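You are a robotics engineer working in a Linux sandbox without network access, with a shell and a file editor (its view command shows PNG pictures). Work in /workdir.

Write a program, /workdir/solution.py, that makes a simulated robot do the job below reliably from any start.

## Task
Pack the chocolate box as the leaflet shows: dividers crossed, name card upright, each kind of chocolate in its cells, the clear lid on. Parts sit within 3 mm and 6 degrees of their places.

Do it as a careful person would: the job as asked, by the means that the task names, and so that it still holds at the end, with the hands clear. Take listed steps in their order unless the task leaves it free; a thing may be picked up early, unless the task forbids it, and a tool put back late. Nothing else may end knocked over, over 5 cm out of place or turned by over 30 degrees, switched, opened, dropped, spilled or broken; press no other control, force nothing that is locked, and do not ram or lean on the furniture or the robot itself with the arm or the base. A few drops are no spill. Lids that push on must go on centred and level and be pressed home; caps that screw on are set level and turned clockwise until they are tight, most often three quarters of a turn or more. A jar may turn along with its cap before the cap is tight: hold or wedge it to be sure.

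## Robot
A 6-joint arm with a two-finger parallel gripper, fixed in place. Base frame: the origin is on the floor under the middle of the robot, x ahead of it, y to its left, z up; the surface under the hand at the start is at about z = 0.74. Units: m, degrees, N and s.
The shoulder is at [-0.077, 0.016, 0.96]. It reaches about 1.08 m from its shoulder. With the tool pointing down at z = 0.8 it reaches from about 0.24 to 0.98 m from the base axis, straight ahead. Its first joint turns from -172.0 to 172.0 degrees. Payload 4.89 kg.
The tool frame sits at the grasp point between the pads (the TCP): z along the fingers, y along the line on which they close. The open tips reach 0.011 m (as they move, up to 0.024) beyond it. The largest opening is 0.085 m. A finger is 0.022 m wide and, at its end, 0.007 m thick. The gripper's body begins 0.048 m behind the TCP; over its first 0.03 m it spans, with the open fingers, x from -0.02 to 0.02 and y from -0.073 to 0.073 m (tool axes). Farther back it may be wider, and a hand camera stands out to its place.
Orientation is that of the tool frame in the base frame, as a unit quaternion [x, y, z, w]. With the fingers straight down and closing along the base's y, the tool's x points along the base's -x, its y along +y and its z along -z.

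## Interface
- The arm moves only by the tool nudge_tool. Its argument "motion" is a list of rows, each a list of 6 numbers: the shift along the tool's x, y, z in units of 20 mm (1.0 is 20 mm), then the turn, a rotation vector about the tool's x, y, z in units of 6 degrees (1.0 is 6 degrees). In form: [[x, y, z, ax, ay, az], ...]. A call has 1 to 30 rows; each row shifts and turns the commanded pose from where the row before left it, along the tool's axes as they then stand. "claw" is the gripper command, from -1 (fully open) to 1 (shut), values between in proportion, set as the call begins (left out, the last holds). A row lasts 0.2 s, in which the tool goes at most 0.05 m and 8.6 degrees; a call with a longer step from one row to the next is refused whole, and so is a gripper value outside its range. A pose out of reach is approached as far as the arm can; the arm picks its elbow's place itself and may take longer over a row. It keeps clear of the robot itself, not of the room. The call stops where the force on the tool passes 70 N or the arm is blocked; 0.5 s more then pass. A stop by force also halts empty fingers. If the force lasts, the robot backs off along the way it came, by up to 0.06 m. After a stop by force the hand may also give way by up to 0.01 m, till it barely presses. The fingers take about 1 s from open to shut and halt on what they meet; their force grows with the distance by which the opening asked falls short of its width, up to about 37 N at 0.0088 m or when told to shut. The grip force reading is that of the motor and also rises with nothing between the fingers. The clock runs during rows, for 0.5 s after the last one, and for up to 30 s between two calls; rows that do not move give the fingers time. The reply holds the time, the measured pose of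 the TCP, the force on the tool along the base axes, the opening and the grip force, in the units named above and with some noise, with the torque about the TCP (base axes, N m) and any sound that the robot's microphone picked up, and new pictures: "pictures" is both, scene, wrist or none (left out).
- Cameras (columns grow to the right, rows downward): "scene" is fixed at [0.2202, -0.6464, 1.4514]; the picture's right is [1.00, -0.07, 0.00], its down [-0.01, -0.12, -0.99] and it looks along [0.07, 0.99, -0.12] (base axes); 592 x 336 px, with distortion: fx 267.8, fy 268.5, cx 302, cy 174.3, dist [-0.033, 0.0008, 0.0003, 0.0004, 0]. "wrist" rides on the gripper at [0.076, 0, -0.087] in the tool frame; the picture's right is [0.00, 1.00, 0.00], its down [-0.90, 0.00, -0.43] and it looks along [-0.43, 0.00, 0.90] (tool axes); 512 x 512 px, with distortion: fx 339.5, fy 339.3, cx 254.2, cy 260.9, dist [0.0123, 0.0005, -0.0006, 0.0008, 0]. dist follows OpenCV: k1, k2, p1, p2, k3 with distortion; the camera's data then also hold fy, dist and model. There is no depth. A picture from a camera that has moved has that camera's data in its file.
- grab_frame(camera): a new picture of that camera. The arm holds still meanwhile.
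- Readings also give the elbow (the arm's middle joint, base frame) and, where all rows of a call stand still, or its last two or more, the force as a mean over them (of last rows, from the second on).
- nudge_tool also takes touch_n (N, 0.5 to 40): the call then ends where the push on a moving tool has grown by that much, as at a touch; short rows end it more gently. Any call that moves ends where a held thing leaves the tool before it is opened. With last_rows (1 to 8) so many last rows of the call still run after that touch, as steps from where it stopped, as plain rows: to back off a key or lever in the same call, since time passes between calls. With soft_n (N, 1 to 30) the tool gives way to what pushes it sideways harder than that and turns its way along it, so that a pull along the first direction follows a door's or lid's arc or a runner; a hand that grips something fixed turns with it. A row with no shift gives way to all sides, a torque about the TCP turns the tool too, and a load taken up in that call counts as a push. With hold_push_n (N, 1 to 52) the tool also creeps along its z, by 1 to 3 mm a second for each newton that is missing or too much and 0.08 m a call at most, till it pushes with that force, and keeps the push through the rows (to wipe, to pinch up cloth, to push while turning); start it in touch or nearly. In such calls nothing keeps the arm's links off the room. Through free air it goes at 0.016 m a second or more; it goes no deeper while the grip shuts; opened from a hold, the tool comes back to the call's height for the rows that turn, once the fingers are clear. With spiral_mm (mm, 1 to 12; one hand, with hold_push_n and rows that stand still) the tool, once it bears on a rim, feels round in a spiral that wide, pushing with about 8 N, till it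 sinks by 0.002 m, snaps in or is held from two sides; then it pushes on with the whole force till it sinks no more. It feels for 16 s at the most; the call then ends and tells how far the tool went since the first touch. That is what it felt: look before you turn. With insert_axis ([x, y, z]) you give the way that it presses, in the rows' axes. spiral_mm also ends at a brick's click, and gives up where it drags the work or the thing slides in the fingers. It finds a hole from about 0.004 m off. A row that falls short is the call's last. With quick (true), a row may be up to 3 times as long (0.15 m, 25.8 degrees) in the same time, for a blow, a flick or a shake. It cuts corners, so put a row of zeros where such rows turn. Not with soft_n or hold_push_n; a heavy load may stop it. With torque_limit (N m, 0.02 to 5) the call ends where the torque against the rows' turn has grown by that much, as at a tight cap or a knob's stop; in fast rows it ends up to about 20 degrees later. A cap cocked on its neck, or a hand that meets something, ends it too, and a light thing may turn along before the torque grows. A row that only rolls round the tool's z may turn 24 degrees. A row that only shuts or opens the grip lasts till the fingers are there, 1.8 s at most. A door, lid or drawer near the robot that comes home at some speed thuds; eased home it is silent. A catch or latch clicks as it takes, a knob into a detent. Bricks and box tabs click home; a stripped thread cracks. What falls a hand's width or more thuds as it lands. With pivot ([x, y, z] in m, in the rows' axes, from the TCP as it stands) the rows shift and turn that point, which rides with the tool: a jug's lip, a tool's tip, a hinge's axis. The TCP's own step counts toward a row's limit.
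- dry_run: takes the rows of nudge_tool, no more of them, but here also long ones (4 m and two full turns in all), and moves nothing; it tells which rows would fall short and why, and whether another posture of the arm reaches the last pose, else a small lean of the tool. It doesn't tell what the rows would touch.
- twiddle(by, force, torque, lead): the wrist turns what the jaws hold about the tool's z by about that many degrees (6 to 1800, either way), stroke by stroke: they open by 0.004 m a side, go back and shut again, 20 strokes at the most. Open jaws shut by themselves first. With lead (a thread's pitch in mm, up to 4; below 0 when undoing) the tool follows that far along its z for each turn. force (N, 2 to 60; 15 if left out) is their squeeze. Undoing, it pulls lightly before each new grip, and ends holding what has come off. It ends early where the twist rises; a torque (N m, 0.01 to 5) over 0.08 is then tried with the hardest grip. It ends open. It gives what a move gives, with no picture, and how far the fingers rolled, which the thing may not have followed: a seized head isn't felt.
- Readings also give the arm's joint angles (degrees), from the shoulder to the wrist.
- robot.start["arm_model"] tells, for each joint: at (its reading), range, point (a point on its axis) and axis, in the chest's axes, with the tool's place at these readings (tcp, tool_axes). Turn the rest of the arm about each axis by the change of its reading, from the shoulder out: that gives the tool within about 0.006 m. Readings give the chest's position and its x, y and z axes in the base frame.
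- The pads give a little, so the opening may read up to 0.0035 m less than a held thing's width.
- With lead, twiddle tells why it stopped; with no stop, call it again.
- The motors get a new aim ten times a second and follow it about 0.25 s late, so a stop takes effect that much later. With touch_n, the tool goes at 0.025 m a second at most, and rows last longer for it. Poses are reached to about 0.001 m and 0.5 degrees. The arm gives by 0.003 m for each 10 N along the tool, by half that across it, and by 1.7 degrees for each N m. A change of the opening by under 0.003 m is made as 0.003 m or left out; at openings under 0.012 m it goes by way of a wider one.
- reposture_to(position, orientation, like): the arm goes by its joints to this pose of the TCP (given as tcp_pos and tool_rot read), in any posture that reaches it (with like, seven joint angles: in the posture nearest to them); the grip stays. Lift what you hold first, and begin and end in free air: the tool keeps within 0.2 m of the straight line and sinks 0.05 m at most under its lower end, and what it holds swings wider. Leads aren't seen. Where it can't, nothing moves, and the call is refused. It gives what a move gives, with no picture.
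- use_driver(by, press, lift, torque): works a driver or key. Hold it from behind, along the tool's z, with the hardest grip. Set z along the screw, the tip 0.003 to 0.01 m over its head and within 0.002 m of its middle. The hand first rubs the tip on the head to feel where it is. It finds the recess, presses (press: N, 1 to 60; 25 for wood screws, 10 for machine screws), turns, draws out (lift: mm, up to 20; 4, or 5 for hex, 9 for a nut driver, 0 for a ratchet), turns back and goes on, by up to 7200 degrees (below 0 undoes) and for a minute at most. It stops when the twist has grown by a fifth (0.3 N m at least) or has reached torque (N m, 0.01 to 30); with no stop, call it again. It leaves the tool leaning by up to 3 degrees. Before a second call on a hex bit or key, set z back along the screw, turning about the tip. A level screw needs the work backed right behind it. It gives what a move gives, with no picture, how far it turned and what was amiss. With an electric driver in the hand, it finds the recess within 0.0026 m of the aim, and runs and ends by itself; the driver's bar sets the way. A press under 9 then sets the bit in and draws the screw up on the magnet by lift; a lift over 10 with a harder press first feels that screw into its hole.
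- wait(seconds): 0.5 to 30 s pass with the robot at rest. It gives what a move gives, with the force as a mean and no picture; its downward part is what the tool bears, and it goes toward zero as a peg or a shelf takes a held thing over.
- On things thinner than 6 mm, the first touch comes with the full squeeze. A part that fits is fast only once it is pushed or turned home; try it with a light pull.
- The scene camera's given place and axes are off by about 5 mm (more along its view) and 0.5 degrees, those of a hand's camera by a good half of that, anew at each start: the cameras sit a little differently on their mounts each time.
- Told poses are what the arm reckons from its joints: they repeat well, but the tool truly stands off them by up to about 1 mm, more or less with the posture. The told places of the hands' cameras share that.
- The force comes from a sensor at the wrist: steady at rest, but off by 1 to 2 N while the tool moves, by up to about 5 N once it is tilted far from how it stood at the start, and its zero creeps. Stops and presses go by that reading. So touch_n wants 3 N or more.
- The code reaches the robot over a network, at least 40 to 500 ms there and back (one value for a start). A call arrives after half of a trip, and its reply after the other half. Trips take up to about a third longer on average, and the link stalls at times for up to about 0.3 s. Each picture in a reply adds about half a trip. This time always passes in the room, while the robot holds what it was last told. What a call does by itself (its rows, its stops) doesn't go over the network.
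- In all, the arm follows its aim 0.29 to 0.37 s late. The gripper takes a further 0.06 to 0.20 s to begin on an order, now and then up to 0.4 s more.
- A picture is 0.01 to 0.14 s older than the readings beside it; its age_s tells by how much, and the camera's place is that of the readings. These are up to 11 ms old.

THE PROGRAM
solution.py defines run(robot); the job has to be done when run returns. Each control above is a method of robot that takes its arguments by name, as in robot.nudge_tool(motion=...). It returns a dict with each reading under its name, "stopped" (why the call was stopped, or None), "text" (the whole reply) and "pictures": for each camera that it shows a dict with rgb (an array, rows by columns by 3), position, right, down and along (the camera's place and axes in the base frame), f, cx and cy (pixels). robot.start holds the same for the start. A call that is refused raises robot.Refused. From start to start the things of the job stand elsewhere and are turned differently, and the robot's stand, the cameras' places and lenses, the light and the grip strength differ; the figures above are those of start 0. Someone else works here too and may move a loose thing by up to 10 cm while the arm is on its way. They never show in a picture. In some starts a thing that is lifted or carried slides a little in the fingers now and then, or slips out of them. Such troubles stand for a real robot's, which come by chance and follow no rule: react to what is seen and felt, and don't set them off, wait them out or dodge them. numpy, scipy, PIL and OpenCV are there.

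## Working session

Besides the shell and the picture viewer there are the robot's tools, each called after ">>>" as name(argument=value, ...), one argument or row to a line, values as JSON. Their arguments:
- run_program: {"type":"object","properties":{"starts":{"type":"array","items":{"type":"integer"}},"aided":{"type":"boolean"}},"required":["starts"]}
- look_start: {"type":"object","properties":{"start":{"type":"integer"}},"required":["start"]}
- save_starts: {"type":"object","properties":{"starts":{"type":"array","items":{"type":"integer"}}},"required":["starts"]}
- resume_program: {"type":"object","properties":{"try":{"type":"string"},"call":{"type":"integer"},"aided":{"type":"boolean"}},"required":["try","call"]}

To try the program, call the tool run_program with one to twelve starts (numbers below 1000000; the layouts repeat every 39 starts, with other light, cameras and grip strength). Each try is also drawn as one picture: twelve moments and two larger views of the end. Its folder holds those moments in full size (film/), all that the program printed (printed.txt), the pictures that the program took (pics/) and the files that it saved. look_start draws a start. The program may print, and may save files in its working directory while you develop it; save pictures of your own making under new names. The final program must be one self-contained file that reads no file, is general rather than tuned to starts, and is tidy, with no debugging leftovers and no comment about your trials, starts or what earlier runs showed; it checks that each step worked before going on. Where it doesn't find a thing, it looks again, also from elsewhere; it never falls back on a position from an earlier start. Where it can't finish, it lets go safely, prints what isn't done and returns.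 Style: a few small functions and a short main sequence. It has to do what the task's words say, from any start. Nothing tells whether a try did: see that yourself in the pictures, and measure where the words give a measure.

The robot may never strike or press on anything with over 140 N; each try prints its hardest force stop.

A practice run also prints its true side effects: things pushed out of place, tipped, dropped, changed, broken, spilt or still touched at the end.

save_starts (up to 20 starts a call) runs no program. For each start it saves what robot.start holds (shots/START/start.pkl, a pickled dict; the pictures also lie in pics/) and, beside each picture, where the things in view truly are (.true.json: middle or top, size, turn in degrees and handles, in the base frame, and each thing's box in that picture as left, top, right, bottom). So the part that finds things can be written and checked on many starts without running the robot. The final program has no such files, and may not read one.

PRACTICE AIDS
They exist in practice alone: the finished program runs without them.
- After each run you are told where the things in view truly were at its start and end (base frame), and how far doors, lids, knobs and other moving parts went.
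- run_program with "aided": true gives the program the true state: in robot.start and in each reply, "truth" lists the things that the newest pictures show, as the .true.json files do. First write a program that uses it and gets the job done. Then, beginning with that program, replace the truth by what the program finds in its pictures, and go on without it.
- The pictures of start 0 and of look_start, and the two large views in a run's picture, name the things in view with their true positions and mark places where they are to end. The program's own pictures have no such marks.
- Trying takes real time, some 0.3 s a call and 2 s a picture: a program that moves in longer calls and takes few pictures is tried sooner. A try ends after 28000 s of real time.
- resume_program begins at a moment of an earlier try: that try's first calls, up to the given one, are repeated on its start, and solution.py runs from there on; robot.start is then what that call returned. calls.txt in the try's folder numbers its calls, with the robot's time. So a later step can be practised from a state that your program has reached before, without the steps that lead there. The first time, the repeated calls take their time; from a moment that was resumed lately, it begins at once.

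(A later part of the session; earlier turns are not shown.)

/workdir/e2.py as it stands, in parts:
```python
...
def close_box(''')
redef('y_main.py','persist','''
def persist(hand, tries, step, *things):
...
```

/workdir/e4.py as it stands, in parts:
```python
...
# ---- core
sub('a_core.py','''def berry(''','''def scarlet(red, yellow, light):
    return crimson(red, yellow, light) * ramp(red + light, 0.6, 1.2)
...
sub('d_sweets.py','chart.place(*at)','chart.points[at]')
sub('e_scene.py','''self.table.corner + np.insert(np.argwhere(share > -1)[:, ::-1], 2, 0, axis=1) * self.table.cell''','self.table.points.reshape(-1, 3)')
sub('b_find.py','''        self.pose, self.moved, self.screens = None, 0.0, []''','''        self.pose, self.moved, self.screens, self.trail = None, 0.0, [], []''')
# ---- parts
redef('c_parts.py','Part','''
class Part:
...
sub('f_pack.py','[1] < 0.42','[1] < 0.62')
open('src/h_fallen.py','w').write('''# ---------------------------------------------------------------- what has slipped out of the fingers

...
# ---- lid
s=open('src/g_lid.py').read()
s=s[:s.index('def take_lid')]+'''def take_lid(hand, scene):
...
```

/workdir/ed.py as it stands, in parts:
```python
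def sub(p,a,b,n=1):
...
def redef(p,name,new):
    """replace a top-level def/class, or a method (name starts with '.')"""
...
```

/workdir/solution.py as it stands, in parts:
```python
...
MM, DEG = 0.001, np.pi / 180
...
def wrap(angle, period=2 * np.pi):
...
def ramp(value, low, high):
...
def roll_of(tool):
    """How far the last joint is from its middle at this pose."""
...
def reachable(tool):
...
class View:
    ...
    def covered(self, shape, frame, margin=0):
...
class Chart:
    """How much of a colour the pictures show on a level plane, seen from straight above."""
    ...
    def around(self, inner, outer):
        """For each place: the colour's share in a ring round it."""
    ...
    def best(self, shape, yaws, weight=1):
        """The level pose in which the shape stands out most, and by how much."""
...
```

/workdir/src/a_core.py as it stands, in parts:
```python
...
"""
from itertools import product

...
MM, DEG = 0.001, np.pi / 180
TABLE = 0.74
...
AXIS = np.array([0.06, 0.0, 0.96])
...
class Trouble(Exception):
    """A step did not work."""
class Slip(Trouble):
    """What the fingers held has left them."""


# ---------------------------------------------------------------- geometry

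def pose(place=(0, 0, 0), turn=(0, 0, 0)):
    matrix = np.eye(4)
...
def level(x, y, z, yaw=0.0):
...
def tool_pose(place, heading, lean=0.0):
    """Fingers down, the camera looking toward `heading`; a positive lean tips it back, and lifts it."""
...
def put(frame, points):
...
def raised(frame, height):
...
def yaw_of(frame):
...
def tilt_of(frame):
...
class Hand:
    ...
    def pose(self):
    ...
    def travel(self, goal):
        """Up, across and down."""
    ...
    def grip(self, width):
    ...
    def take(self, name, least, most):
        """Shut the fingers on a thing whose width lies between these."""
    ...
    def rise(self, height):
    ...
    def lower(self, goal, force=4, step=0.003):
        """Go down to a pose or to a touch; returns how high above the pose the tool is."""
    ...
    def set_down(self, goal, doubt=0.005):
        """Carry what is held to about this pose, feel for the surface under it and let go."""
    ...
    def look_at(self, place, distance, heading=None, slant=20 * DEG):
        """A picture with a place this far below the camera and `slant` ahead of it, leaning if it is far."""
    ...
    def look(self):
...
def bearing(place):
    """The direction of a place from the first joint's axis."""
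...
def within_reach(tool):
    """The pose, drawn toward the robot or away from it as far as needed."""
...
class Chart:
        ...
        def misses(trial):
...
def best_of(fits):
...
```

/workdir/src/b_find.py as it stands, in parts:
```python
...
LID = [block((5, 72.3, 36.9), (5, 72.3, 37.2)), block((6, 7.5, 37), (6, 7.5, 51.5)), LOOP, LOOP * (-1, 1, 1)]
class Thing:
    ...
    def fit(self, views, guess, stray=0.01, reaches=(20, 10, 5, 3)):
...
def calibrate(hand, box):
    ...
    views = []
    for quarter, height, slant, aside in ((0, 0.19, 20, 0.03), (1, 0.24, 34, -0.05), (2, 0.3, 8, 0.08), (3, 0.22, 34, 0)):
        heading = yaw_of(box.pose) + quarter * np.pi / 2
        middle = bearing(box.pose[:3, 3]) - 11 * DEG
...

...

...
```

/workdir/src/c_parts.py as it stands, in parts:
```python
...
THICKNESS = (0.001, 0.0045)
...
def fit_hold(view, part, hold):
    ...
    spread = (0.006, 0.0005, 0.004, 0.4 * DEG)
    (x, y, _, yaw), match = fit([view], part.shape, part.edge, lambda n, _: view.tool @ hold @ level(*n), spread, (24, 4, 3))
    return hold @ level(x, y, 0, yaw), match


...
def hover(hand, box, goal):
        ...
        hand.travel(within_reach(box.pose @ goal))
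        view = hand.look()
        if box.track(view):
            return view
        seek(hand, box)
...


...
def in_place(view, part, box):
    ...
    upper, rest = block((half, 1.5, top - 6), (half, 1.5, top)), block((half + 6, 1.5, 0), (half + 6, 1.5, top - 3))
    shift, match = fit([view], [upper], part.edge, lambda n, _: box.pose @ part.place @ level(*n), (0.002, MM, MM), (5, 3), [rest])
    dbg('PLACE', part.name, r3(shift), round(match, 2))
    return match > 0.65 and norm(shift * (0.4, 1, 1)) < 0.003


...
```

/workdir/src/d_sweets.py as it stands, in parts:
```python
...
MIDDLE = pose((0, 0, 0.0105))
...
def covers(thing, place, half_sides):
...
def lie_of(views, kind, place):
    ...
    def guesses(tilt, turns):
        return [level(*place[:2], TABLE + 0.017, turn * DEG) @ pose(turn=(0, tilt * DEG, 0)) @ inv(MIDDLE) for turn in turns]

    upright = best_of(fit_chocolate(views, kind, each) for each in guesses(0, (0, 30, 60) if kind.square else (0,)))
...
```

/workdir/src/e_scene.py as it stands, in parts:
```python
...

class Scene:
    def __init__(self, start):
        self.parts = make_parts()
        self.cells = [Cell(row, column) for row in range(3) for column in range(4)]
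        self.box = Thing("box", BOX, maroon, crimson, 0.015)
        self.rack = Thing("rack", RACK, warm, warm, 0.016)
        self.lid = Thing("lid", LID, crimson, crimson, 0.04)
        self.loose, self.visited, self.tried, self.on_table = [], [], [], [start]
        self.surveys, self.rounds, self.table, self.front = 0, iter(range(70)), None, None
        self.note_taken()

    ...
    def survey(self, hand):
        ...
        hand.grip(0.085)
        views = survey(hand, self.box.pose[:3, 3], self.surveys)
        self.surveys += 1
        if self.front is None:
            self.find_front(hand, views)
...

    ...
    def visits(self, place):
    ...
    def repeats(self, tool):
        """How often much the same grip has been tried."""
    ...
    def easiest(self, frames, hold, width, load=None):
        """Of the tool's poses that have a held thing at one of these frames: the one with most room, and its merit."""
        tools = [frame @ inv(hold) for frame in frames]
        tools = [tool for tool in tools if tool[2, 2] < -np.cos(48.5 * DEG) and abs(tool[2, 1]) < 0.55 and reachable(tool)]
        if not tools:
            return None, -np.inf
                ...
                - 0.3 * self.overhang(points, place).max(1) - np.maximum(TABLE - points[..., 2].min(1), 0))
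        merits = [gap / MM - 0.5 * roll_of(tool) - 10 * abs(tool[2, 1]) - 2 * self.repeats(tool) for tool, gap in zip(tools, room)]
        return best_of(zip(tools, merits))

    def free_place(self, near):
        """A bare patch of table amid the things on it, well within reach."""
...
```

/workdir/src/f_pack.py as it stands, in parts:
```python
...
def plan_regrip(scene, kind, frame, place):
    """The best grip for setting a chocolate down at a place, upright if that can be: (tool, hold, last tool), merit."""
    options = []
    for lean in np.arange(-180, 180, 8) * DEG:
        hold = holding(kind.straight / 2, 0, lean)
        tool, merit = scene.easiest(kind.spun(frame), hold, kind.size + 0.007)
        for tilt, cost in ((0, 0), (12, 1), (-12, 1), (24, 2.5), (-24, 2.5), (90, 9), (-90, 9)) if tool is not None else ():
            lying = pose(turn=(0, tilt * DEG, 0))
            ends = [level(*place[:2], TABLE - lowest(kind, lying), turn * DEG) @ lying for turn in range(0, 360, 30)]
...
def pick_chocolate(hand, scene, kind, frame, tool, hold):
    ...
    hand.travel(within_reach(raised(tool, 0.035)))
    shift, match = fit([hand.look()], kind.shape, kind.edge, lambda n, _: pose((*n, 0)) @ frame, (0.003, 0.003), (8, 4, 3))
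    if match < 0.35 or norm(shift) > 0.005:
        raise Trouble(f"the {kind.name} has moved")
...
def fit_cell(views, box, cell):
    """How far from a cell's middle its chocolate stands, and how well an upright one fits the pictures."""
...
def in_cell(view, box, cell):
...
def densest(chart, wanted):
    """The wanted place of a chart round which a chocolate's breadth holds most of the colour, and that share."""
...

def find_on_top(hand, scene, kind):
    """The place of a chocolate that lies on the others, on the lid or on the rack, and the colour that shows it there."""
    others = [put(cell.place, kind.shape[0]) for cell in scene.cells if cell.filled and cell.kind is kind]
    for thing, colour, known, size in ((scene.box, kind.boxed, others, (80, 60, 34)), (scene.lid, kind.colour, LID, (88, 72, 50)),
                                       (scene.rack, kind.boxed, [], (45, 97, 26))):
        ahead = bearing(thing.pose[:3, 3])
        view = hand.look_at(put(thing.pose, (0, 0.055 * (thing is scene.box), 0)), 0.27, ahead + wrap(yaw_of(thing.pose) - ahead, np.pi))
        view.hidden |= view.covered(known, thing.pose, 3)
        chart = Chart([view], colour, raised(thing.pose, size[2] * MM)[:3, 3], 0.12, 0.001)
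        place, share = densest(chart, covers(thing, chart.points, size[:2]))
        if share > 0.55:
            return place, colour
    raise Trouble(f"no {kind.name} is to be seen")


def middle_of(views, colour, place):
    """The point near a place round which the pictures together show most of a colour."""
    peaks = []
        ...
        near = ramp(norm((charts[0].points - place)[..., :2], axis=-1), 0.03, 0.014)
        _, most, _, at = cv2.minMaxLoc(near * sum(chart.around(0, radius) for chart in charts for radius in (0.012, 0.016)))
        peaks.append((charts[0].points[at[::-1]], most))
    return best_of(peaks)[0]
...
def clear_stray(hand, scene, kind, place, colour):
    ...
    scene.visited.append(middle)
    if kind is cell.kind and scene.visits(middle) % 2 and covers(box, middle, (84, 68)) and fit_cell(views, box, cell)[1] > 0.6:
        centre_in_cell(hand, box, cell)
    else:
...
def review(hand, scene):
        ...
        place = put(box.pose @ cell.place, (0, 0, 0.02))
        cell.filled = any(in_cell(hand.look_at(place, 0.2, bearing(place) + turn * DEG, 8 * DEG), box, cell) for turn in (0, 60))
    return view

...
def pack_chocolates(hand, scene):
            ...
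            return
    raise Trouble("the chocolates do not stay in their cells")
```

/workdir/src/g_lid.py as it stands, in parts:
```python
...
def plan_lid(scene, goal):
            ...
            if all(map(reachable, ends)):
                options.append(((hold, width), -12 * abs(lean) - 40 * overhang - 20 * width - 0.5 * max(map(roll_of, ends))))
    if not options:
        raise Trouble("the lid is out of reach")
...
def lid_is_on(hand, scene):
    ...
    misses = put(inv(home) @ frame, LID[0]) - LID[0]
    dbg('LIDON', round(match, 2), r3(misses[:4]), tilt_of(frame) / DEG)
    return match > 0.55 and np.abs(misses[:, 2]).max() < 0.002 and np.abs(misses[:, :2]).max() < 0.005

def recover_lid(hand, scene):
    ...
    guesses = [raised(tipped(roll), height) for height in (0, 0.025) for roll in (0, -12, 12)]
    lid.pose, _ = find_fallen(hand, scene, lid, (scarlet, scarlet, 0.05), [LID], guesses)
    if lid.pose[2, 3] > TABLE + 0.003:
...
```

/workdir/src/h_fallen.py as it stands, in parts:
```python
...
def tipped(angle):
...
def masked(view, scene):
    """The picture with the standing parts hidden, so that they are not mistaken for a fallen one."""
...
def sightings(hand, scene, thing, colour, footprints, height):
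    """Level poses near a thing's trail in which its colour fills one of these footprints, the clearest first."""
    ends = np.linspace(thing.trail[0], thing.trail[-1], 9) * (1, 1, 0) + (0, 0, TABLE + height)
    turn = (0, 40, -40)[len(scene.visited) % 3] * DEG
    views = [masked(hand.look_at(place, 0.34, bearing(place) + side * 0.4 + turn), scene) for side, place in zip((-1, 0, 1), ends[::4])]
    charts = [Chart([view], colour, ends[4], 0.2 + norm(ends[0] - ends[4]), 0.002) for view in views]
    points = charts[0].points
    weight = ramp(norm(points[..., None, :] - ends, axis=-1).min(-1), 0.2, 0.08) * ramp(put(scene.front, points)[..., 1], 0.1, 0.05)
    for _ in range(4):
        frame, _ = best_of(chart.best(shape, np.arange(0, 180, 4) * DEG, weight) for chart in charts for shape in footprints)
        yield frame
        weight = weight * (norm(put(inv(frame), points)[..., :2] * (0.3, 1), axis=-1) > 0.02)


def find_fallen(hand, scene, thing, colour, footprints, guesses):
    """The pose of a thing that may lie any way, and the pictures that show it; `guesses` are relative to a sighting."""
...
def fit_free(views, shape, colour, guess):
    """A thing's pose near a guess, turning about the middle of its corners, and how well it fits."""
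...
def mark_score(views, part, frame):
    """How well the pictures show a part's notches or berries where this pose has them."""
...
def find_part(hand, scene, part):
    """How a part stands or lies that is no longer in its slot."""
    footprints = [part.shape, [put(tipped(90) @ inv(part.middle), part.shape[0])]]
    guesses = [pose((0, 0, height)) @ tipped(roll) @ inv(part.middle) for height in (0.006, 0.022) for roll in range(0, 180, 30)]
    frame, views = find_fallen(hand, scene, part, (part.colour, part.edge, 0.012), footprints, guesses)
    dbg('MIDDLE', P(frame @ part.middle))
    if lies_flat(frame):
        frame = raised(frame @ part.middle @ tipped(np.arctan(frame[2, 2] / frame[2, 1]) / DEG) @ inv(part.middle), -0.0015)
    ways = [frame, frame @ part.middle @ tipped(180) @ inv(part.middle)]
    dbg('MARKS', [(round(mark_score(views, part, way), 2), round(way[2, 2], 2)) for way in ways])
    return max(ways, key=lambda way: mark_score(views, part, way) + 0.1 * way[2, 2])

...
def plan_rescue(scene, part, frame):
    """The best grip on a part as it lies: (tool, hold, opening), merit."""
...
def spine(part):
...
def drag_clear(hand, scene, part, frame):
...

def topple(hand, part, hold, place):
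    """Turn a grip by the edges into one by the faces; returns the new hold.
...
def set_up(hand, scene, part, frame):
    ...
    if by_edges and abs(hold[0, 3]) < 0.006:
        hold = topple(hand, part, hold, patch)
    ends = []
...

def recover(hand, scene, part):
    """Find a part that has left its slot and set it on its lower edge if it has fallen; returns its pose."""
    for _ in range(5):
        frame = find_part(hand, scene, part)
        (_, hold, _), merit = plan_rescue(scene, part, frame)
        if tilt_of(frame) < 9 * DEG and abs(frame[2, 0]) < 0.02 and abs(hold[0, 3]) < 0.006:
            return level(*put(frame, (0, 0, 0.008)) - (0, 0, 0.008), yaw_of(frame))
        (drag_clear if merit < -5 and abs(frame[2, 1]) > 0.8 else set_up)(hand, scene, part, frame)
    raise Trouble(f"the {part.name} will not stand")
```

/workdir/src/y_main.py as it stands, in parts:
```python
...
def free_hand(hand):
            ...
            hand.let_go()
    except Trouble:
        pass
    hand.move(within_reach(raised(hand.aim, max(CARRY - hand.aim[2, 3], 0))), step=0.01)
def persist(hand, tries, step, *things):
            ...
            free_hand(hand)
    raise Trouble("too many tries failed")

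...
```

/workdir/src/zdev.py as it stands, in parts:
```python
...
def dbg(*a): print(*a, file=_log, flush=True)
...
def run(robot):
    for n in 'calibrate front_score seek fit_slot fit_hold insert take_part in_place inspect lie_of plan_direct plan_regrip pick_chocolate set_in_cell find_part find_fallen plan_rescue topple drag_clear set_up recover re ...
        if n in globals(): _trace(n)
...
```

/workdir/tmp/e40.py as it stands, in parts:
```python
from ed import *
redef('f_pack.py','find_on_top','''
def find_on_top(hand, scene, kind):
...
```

```bash
cd /workdir; cat > tmp/e41.py <<'EOF'
from ed import *
sub('a_core.py','from itertools import product','from itertools import cycle, product')
sub('a_core.py','''    """What the fingers held has left them."""
''','''    """What the fingers held has left them."""


class Defeat(Exception):
    """A step has gone wrong too often to go on with it."""
''')
sub('c_parts.py',"    dbg('PLACE', part.name, r3(shift), round(match, 2))\n",'')
sub('g_lid.py',"    dbg('LIDON', round(match, 2), r3(misses[:4]), tilt_of(frame) / DEG)\n",'')
sub('h_fallen.py',"    dbg('MIDDLE', P(frame @ part.middle))\n",'')
sub('h_fallen.py',"    dbg('MARKS', [(round(mark_score(views, part, way), 2), round(way[2, 2], 2)) for way in ways])\n",'')
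sub('f_pack.py','raise Trouble("the chocolates do not stay in their cells")','raise Defeat("the chocolates do not stay in their cells")')
sub('y_main.py','raise Trouble("too many tries failed")','raise Defeat("too many tries failed")')
sub('y_main.py','''    except Trouble:
        print("Not done:", ", ".join(step[0] for step in steps))''','''    except Defeat as defeat:
        print(f"Stopped, as {defeat}. Not done:", ", ".join(step[0] for step in steps))''')
sub('e_scene.py','''        self.loose, self.visited, self.tried, self.on_table = [], [], [], [start]
        self.surveys, self.rounds, self.table, self.front = 0, iter(range(70)), None, None
''','''        self.table, self.front, self.on_table = None, None, [start]
        self.loose, self.visited, self.tried = [], [], []
        self.standpoints = cycle(((0, 0), (0.04, 9), (-0.07, -9), (0.04, -15), (-0.07, 15)))
        self.glances, self.rounds = cycle((0, 40, -40)), iter(range(70))
''')
sub('e_scene.py','''class Scene:
''','''class Scene:
    """What is known of the table, and what has been tried, so that a new look or grip differs from the last.

    `front` takes base points into a frame at the lid whose y points to the leaflets; `on_table` are
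    places known to be on the table top.
    """

''')
sub('e_scene.py','''        views = survey(hand, self.box.pose[:3, 3], self.surveys)
        self.surveys += 1
''','''        views = survey(hand, self.box.pose[:3, 3], *next(self.standpoints))
''')
redef('b_find.py','survey','''
def survey(hand, middle, farther, aside):
    """Six pictures of the table round a place, from standpoints shifted outward and by some degrees aside."""
    views = []
    for radius, lean, turns in ((0.53, 7, (26, 0, -28)), (0.75, -12, (-26, -4, 20))):
        for way in bearing(middle) + (np.array(turns) + aside) * DEG:
            hand.travel(tool_pose(put(level(*AXIS[:2], TABLE, way), (radius + farther, 0, 0.36)), way, lean * DEG))
            views.append(hand.look())
    return views
''')
sub('h_fallen.py','turn = (0, 40, -40)[len(scene.visited) % 3] * DEG','turn = next(scene.glances) * DEG')
redef('h_fallen.py','find_fallen','''
def find_fallen(hand, scene, thing, looks, guesses):
    """The pose of a thing that may lie any way, and the pictures that show it.

    `looks` are its colour, that of its outline, its footprints and their height; `guesses` are relative to a sighting.
    """
    colour, edge, footprints, height = looks
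    hand.grip(0.085)
    for sighting in sightings(hand, scene, thing, colour, footprints, height):
        place = raised(sighting, height)[:3, 3]
        views = [masked(hand.look_at(place, 0.21, bearing(place) + turn * DEG, slant * DEG), scene)
                 for turn, slant in ((-70, 30), (0, 36), (0, 8), (70, 30))]
        frame, match = best_of(fit_free(views, thing.shape, edge, sighting @ guess) for guess in guesses)
        if match > 0.55:
            return frame, views
    raise Trouble(f"the {thing.name} is not to be seen")
''')
sub('h_fallen.py','(part.colour, part.edge, 0.012), footprints, guesses)','(part.colour, part.edge, footprints, 0.012), guesses)')
sub('g_lid.py','(scarlet, scarlet, 0.05), [LID], guesses)','(scarlet, scarlet, [LID], 0.05), guesses)')
redef('h_fallen.py','set_up','''
def take_fallen(hand, scene, part, tool, opening):
    """Lift a part as it lies; tells whether the fingers have it by its edges."""
    if tool is None:
        raise Trouble(f"the {part.name} is out of reach")
    scene.tried.append(tool)
    hand.grip(opening)
    hand.travel(within_reach(tool @ pose((0, 0, -0.03))))
    by_edges = opening > part.height + 0.004
    depth, widths = (0.004, (part.height - 0.002, part.height + 0.002)) if by_edges else (0.001, THICKNESS)
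    if hand.lower(tool @ pose((0, 0, depth)), step=0.002) > 0.008:
        raise Trouble(f"the fingers met something at the {part.name}")
    hand.take(part.name, *widths)
    part.trail = hand.trail
    hand.rise(0.03)
    return by_edges


def set_up(hand, scene, part, patch, hold):
    """Set a held part on a patch of table: on its lower edge if that can be, else flat."""
    ends = []
    for roll, cost in ((0, 0), (-150, 40), (-90, 40), (90, 40), (-15, 50), (15, 50), (180, 60), (165, 60)):
        lying = raised(tipped(roll), -put(tipped(roll), part.shape[0])[:, 2].min())
        frames = [level(*patch[:2], TABLE, bearing(patch) + turn * DEG) @ lying for turn in range(-140, -39, 10)]
        frames += [each @ level(0, 0, 0, np.pi) for each in frames if roll]
        end, merit = scene.easiest(frames, hold, 0.02, spine(part))
        ends.append((end, merit - cost))
    end, _ = best_of(ends)
    if end is None:
        raise Trouble(f"the {part.name} cannot be set down")
    hand.set_down(end, 0.012)
    part.trail = [patch]
''')
redef('h_fallen.py','recover','''
def recover(hand, scene, part):
    """Find a part that has left its slot and set it on its lower edge if it has fallen; returns its pose."""
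    for _ in range(5):
        frame = find_part(hand, scene, part)
        (tool, hold, opening), merit = plan_rescue(scene, part, frame)
        central, patch = abs(hold[0, 3]) < 0.006, scene.free_place(frame[:3, 3])
        if tilt_of(frame) < 9 * DEG and abs(frame[2, 0]) < 0.02 and central:
            return level(*put(frame, (0, 0, 0.008)) - (0, 0, 0.008), yaw_of(frame))
        if merit < -5 and abs(frame[2, 1]) > 0.8:
            drag_clear(hand, scene, part, frame)
            continue
        if take_fallen(hand, scene, part, tool, opening) and central:
            hold = topple(hand, part, hold, patch)
        set_up(hand, scene, part, patch, hold)
    raise Trouble(f"the {part.name} will not stand")
''')
sub('h_fallen.py','def topple(hand, part, hold, place):','def topple(hand, hold, place):')
sub('h_fallen.py','topple(hand, part, hold, patch)','topple(hand, hold, patch)')
sub('zdev.py','set_up recover','take_fallen set_up mark_score recover')
EOF
export PYTHONPATH=$PYTHONPATH:.:tmp; python tmp/e41.py; python build.py final; awk 'length>120{print FILENAME": "FNR": "length}' src/[a-y]_*.py; grep -n "dbg\|r3(\| P(" solution.py
cat > tmp/lint.py <<'EOF'
import ast,builtins,re,collections
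src=open('/workdir/solution.py').read(); t=ast.parse(src)
names=collections.Counter(n.id for n in ast.walk(t) if isinstance(n,ast.Name) and isinstance(n.ctx,ast.Load))
attrs=collections.Counter(n.attr for n in ast.walk(t) if isinstance(n,ast.Attribute) and isinstance(n.ctx,ast.Load))
top=set()
for n in t.body:
    if isinstance(n,(ast.FunctionDef,ast.ClassDef)): top.add(n.name)
    elif isinstance(n,ast.Assign): top|={x.id for y in n.targets for x in ast.walk(y) if isinstance(x,ast.Name)}
    elif isinstance(n,(ast.Import,ast.ImportFrom)): top|={a.asname or a.name for a in n.names}
print('unused top',[x for x in top if not names[x]])
for c in [n for n in t.body if isinstance(n,ast.ClassDef)]:
    print(c.name,'unused',[m.name for m in c.body if isinstance(m,ast.FunctionDef) and not attrs[m.name] and m.name[0]!='_'],
      {a.attr for a in ast.walk(c) if isinstance(a,ast.Attribute) and isinstance(a.ctx,ast.Store) and not attrs[a.attr]})
for f in [n for n in ast.walk(t) if isinstance(n,ast.FunctionDef)]:
    st={x.id for x in ast.walk(f) if isinstance(x,ast.Name) and isinstance(x.ctx,ast.Store)}|{a.arg for x in ast.walk(f) if isinstance(x,ast.arguments) for a in x.args+x.kwonlyargs+[y for y in (x.vararg,x.kwarg) if y]}|{x.name for x in ast.walk(f) if isinstance(x,(ast.FunctionDef,ast.ExceptHandler)) and x is not f}
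    ld={x.id for x in ast.walk(f) if isinstance(x,ast.Name) and isinstance(x.ctx,ast.Load)}
    un=st-ld-{'_','self',None}
    if f.args.args and [a.arg for a in f.args.args]==['red','yellow','light']: un=set()
    und=ld-st-top-set(dir(builtins))
    if un or (und and f in t.body): print(f.name,'unused',un,'undefined',und)
    if f.end_lineno-f.lineno>22: print('long',f.name,f.end_lineno-f.lineno+1)
print(sum(isinstance(n,ast.FunctionDef) for n in ast.walk(t)),'functions')
EOF
python tmp/lint.py
```

```text
1696 lines
src/b_find.py: 108: 122
src/c_parts.py: 57: 125
src/c_parts.py: 133: 131
src/d_sweets.py: 108: 125
src/e_scene.py: 114: 123
src/e_scene.py: 122: 131
src/f_pack.py: 38: 124
src/f_pack.py: 54: 123
src/f_pack.py: 141: 122
src/f_pack.py: 143: 130
src/f_pack.py: 146: 137
src/f_pack.py: 161: 124
src/f_pack.py: 203: 128
src/f_pack.py: 216: 129
src/g_lid.py: 15: 125
src/h_fallen.py: 17: 136
src/h_fallen.py: 20: 132
src/h_fallen.py: 22: 125
src/h_fallen.py: 78: 129
src/h_fallen.py: 81: 124
unused top ['run']
Trouble unused [] set()
Slip unused [] set()
Defeat unused [] set()
Hand unused [] set()
View unused [] set()
Chart unused [] set()
Thing unused [] set()
Part unused [] set()
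Kind unused [] set()
Cell unused [] set()
Spot unused [] set()
Scene unused [] set()
long fit 30
182 functions
```

```bash
cd /workdir; cat > tmp/e42.py <<'EOF'
from ed import *
sub('b_find.py','''    for quarter, height, slant, aside in ((0, 0.19, 20, 0.03), (1, 0.24, 34, -0.05), (2, 0.3, 8, 0.08), (3, 0.22, 34, 0)):
''','''    sides = ((0.19, 20, 0.03), (0.24, 34, -0.05), (0.3, 8, 0.08), (0.22, 34, 0))
    for quarter, (height, slant, aside) in enumerate(sides):
''')
sub('c_parts.py','''    (x, y, _, yaw), match = fit([view], part.shape, part.edge, lambda n, _: view.tool @ hold @ level(*n), spread, (24, 4, 3))
''','''    (x, y, _, yaw), match = fit([view], part.shape, part.edge, lambda n, _: view.tool @ hold @ level(*n),
                                spread, (24, 4, 3))
''')
sub('c_parts.py','''    shift, match = fit([view], [upper], part.edge, lambda n, _: box.pose @ part.place @ level(*n), (0.002, MM, MM), (5, 3), [rest])
''','''    shift, match = fit([view], [upper], part.edge, lambda n, _: box.pose @ part.place @ level(*n),
                       (0.002, MM, MM), (5, 3), [rest])
''')
sub('d_sweets.py','''        return [level(*place[:2], TABLE + 0.017, turn * DEG) @ pose(turn=(0, tilt * DEG, 0)) @ inv(MIDDLE) for turn in turns]
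''','''        lying = pose(turn=(0, tilt * DEG, 0)) @ inv(MIDDLE)
        return [level(*place[:2], TABLE + 0.017, turn * DEG) @ lying for turn in turns]
''')
sub('e_scene.py','''        tools = [frame @ inv(hold) for frame in frames]
        tools = [tool for tool in tools if tool[2, 2] < -np.cos(48.5 * DEG) and abs(tool[2, 1]) < 0.55 and reachable(tool)]
''','''        tools = [tool for tool in (frame @ inv(hold) for frame in frames)
                 if tool[2, 2] < -np.cos(48.5 * DEG) and abs(tool[2, 1]) < 0.55 and reachable(tool)]
''')
sub('e_scene.py','''        merits = [gap / MM - 0.5 * roll_of(tool) - 10 * abs(tool[2, 1]) - 2 * self.repeats(tool) for tool, gap in zip(tools, room)]
        return best_of(zip(tools, merits))
''','''        costs = [0.5 * roll_of(tool) + 10 * abs(tool[2, 1]) + 2 * self.repeats(tool) for tool in tools]
        return best_of(zip(tools, room / MM - costs))
''')
sub('f_pack.py','''    options = []
    for lean in np.arange(-180, 180, 8) * DEG:
''','''    options, tilts = [], ((0, 0), (12, 1), (-12, 1), (24, 2.5), (-24, 2.5), (90, 9), (-90, 9))
    for lean in np.arange(-180, 180, 8) * DEG:
''')
sub('f_pack.py','''        for tilt, cost in ((0, 0), (12, 1), (-12, 1), (24, 2.5), (-24, 2.5), (90, 9), (-90, 9)) if tool is not None else ():
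''','''        for tilt, cost in tilts if tool is not None else ():
''')
sub('f_pack.py','''    shift, match = fit([hand.look()], kind.shape, kind.edge, lambda n, _: pose((*n, 0)) @ frame, (0.003, 0.003), (8, 4, 3))
''','''    view = hand.look()
    shift, match = fit([view], kind.shape, kind.edge, lambda n, _: pose((*n, 0)) @ frame, (0.003, 0.003), (8, 4, 3))
''')
redef('f_pack.py','find_on_top','''
def find_on_top(hand, scene, kind):
    """The place of a chocolate that lies on the others, the lid or the rack, and the colour that shows it there."""
    packed = [put(cell.place, kind.shape[0]) for cell in scene.cells if cell.filled and cell.kind is kind]
    tops = ((scene.box, kind.boxed, packed, (80, 60), 0.034, 0.055),
            (scene.lid, kind.colour, LID, (88, 72), 0.05, 0),
            (scene.rack, kind.boxed, [], (45, 97), 0.026, 0))
    for thing, colour, known, half_sides, height, aside in tops:
        ahead = bearing(thing.pose[:3, 3])
        view = hand.look_at(put(thing.pose, (0, aside, 0)), 0.27, ahead + wrap(yaw_of(thing.pose) - ahead, np.pi))
        view.hidden |= view.covered(known, thing.pose, 3)
        chart = Chart([view], colour, raised(thing.pose, height)[:3, 3], 0.12, 0.001)
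        place, share = densest(chart, covers(thing, chart.points, half_sides))
        if share > 0.55:
            return place, colour
    raise Trouble(f"no {kind.name} is to be seen")
''')
sub('f_pack.py','''        _, most, _, at = cv2.minMaxLoc(near * sum(chart.around(0, radius) for chart in charts for radius in (0.012, 0.016)))
''','''        total = sum(chart.around(0, radius) for chart in charts for radius in (0.012, 0.016))
        _, most, _, at = cv2.minMaxLoc(near * total)
''')
sub('f_pack.py','''    if kind is cell.kind and scene.visits(middle) % 2 and covers(box, middle, (84, 68)) and fit_cell(views, box, cell)[1] > 0.6:
''','''    at_home = kind is cell.kind and covers(box, middle, (84, 68)) and fit_cell(views, box, cell)[1] > 0.6
    if at_home and scene.visits(middle) % 2:
''')
sub('f_pack.py','''        cell.filled = any(in_cell(hand.look_at(place, 0.2, bearing(place) + turn * DEG, 8 * DEG), box, cell) for turn in (0, 60))
''','''        looks = (hand.look_at(place, 0.2, bearing(place) + turn * DEG, 8 * DEG) for turn in (0, 60))
        cell.filled = any(in_cell(each, box, cell) for each in looks)
''')
sub('g_lid.py','''                options.append(((hold, width), -12 * abs(lean) - 40 * overhang - 20 * width - 0.5 * max(map(roll_of, ends))))
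''','''                cost = 12 * abs(lean) + 40 * overhang + 20 * width + 0.5 * max(map(roll_of, ends))
                options.append(((hold, width), -cost))
''')
sub('h_fallen.py','''    views = [masked(hand.look_at(place, 0.34, bearing(place) + side * 0.4 + turn), scene) for side, place in zip((-1, 0, 1), ends[::4])]
''','''    views = [masked(hand.look_at(place, 0.34, bearing(place) + turn + aside), scene)
             for aside, place in zip((-0.4, 0, 0.4), ends[::4])]
''')
sub('h_fallen.py','''    weight = ramp(norm(points[..., None, :] - ends, axis=-1).min(-1), 0.2, 0.08) * ramp(put(scene.front, points)[..., 1], 0.1, 0.05)
''','''    weight = (ramp(norm(points[..., None, :] - ends, axis=-1).min(-1), 0.2, 0.08)
              * ramp(put(scene.front, points)[..., 1], 0.1, 0.05))
''')
sub('h_fallen.py','''        frame, _ = best_of(chart.best(shape, np.arange(0, 180, 4) * DEG, weight) for chart in charts for shape in footprints)
''','''        frame, _ = best_of(chart.best(shape, np.arange(0, 180, 4) * DEG, weight)
                           for chart, shape in product(charts, footprints))
''')
sub('h_fallen.py','''    guesses = [pose((0, 0, height)) @ tipped(roll) @ inv(part.middle) for height in (0.006, 0.022) for roll in range(0, 180, 30)]
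''','''    guesses = [raised(tipped(roll), height) @ inv(part.middle)
               for height in (0.006, 0.022) for roll in range(0, 180, 30)]
''')
sub('h_fallen.py','''        frame = raised(frame @ part.middle @ tipped(np.arctan(frame[2, 2] / frame[2, 1]) / DEG) @ inv(part.middle), -0.0015)
''','''        flatten = tipped(np.arctan(frame[2, 2] / frame[2, 1]) / DEG)
        frame = raised(frame @ part.middle @ flatten @ inv(part.middle), -0.0015)
''')
EOF
export PYTHONPATH=$PYTHONPATH:.:tmp; python tmp/e42.py; python build.py final; awk 'length>120{print FILENAME": "FNR": "length}' src/[a-y]_*.py; python tmp/lint.py | grep -v "unused \[\]"; cp solution.py tmp/final_a.py
```

```text
1712 lines
unused top ['run']
long fit 30
long calibrate 24
182 functions
```

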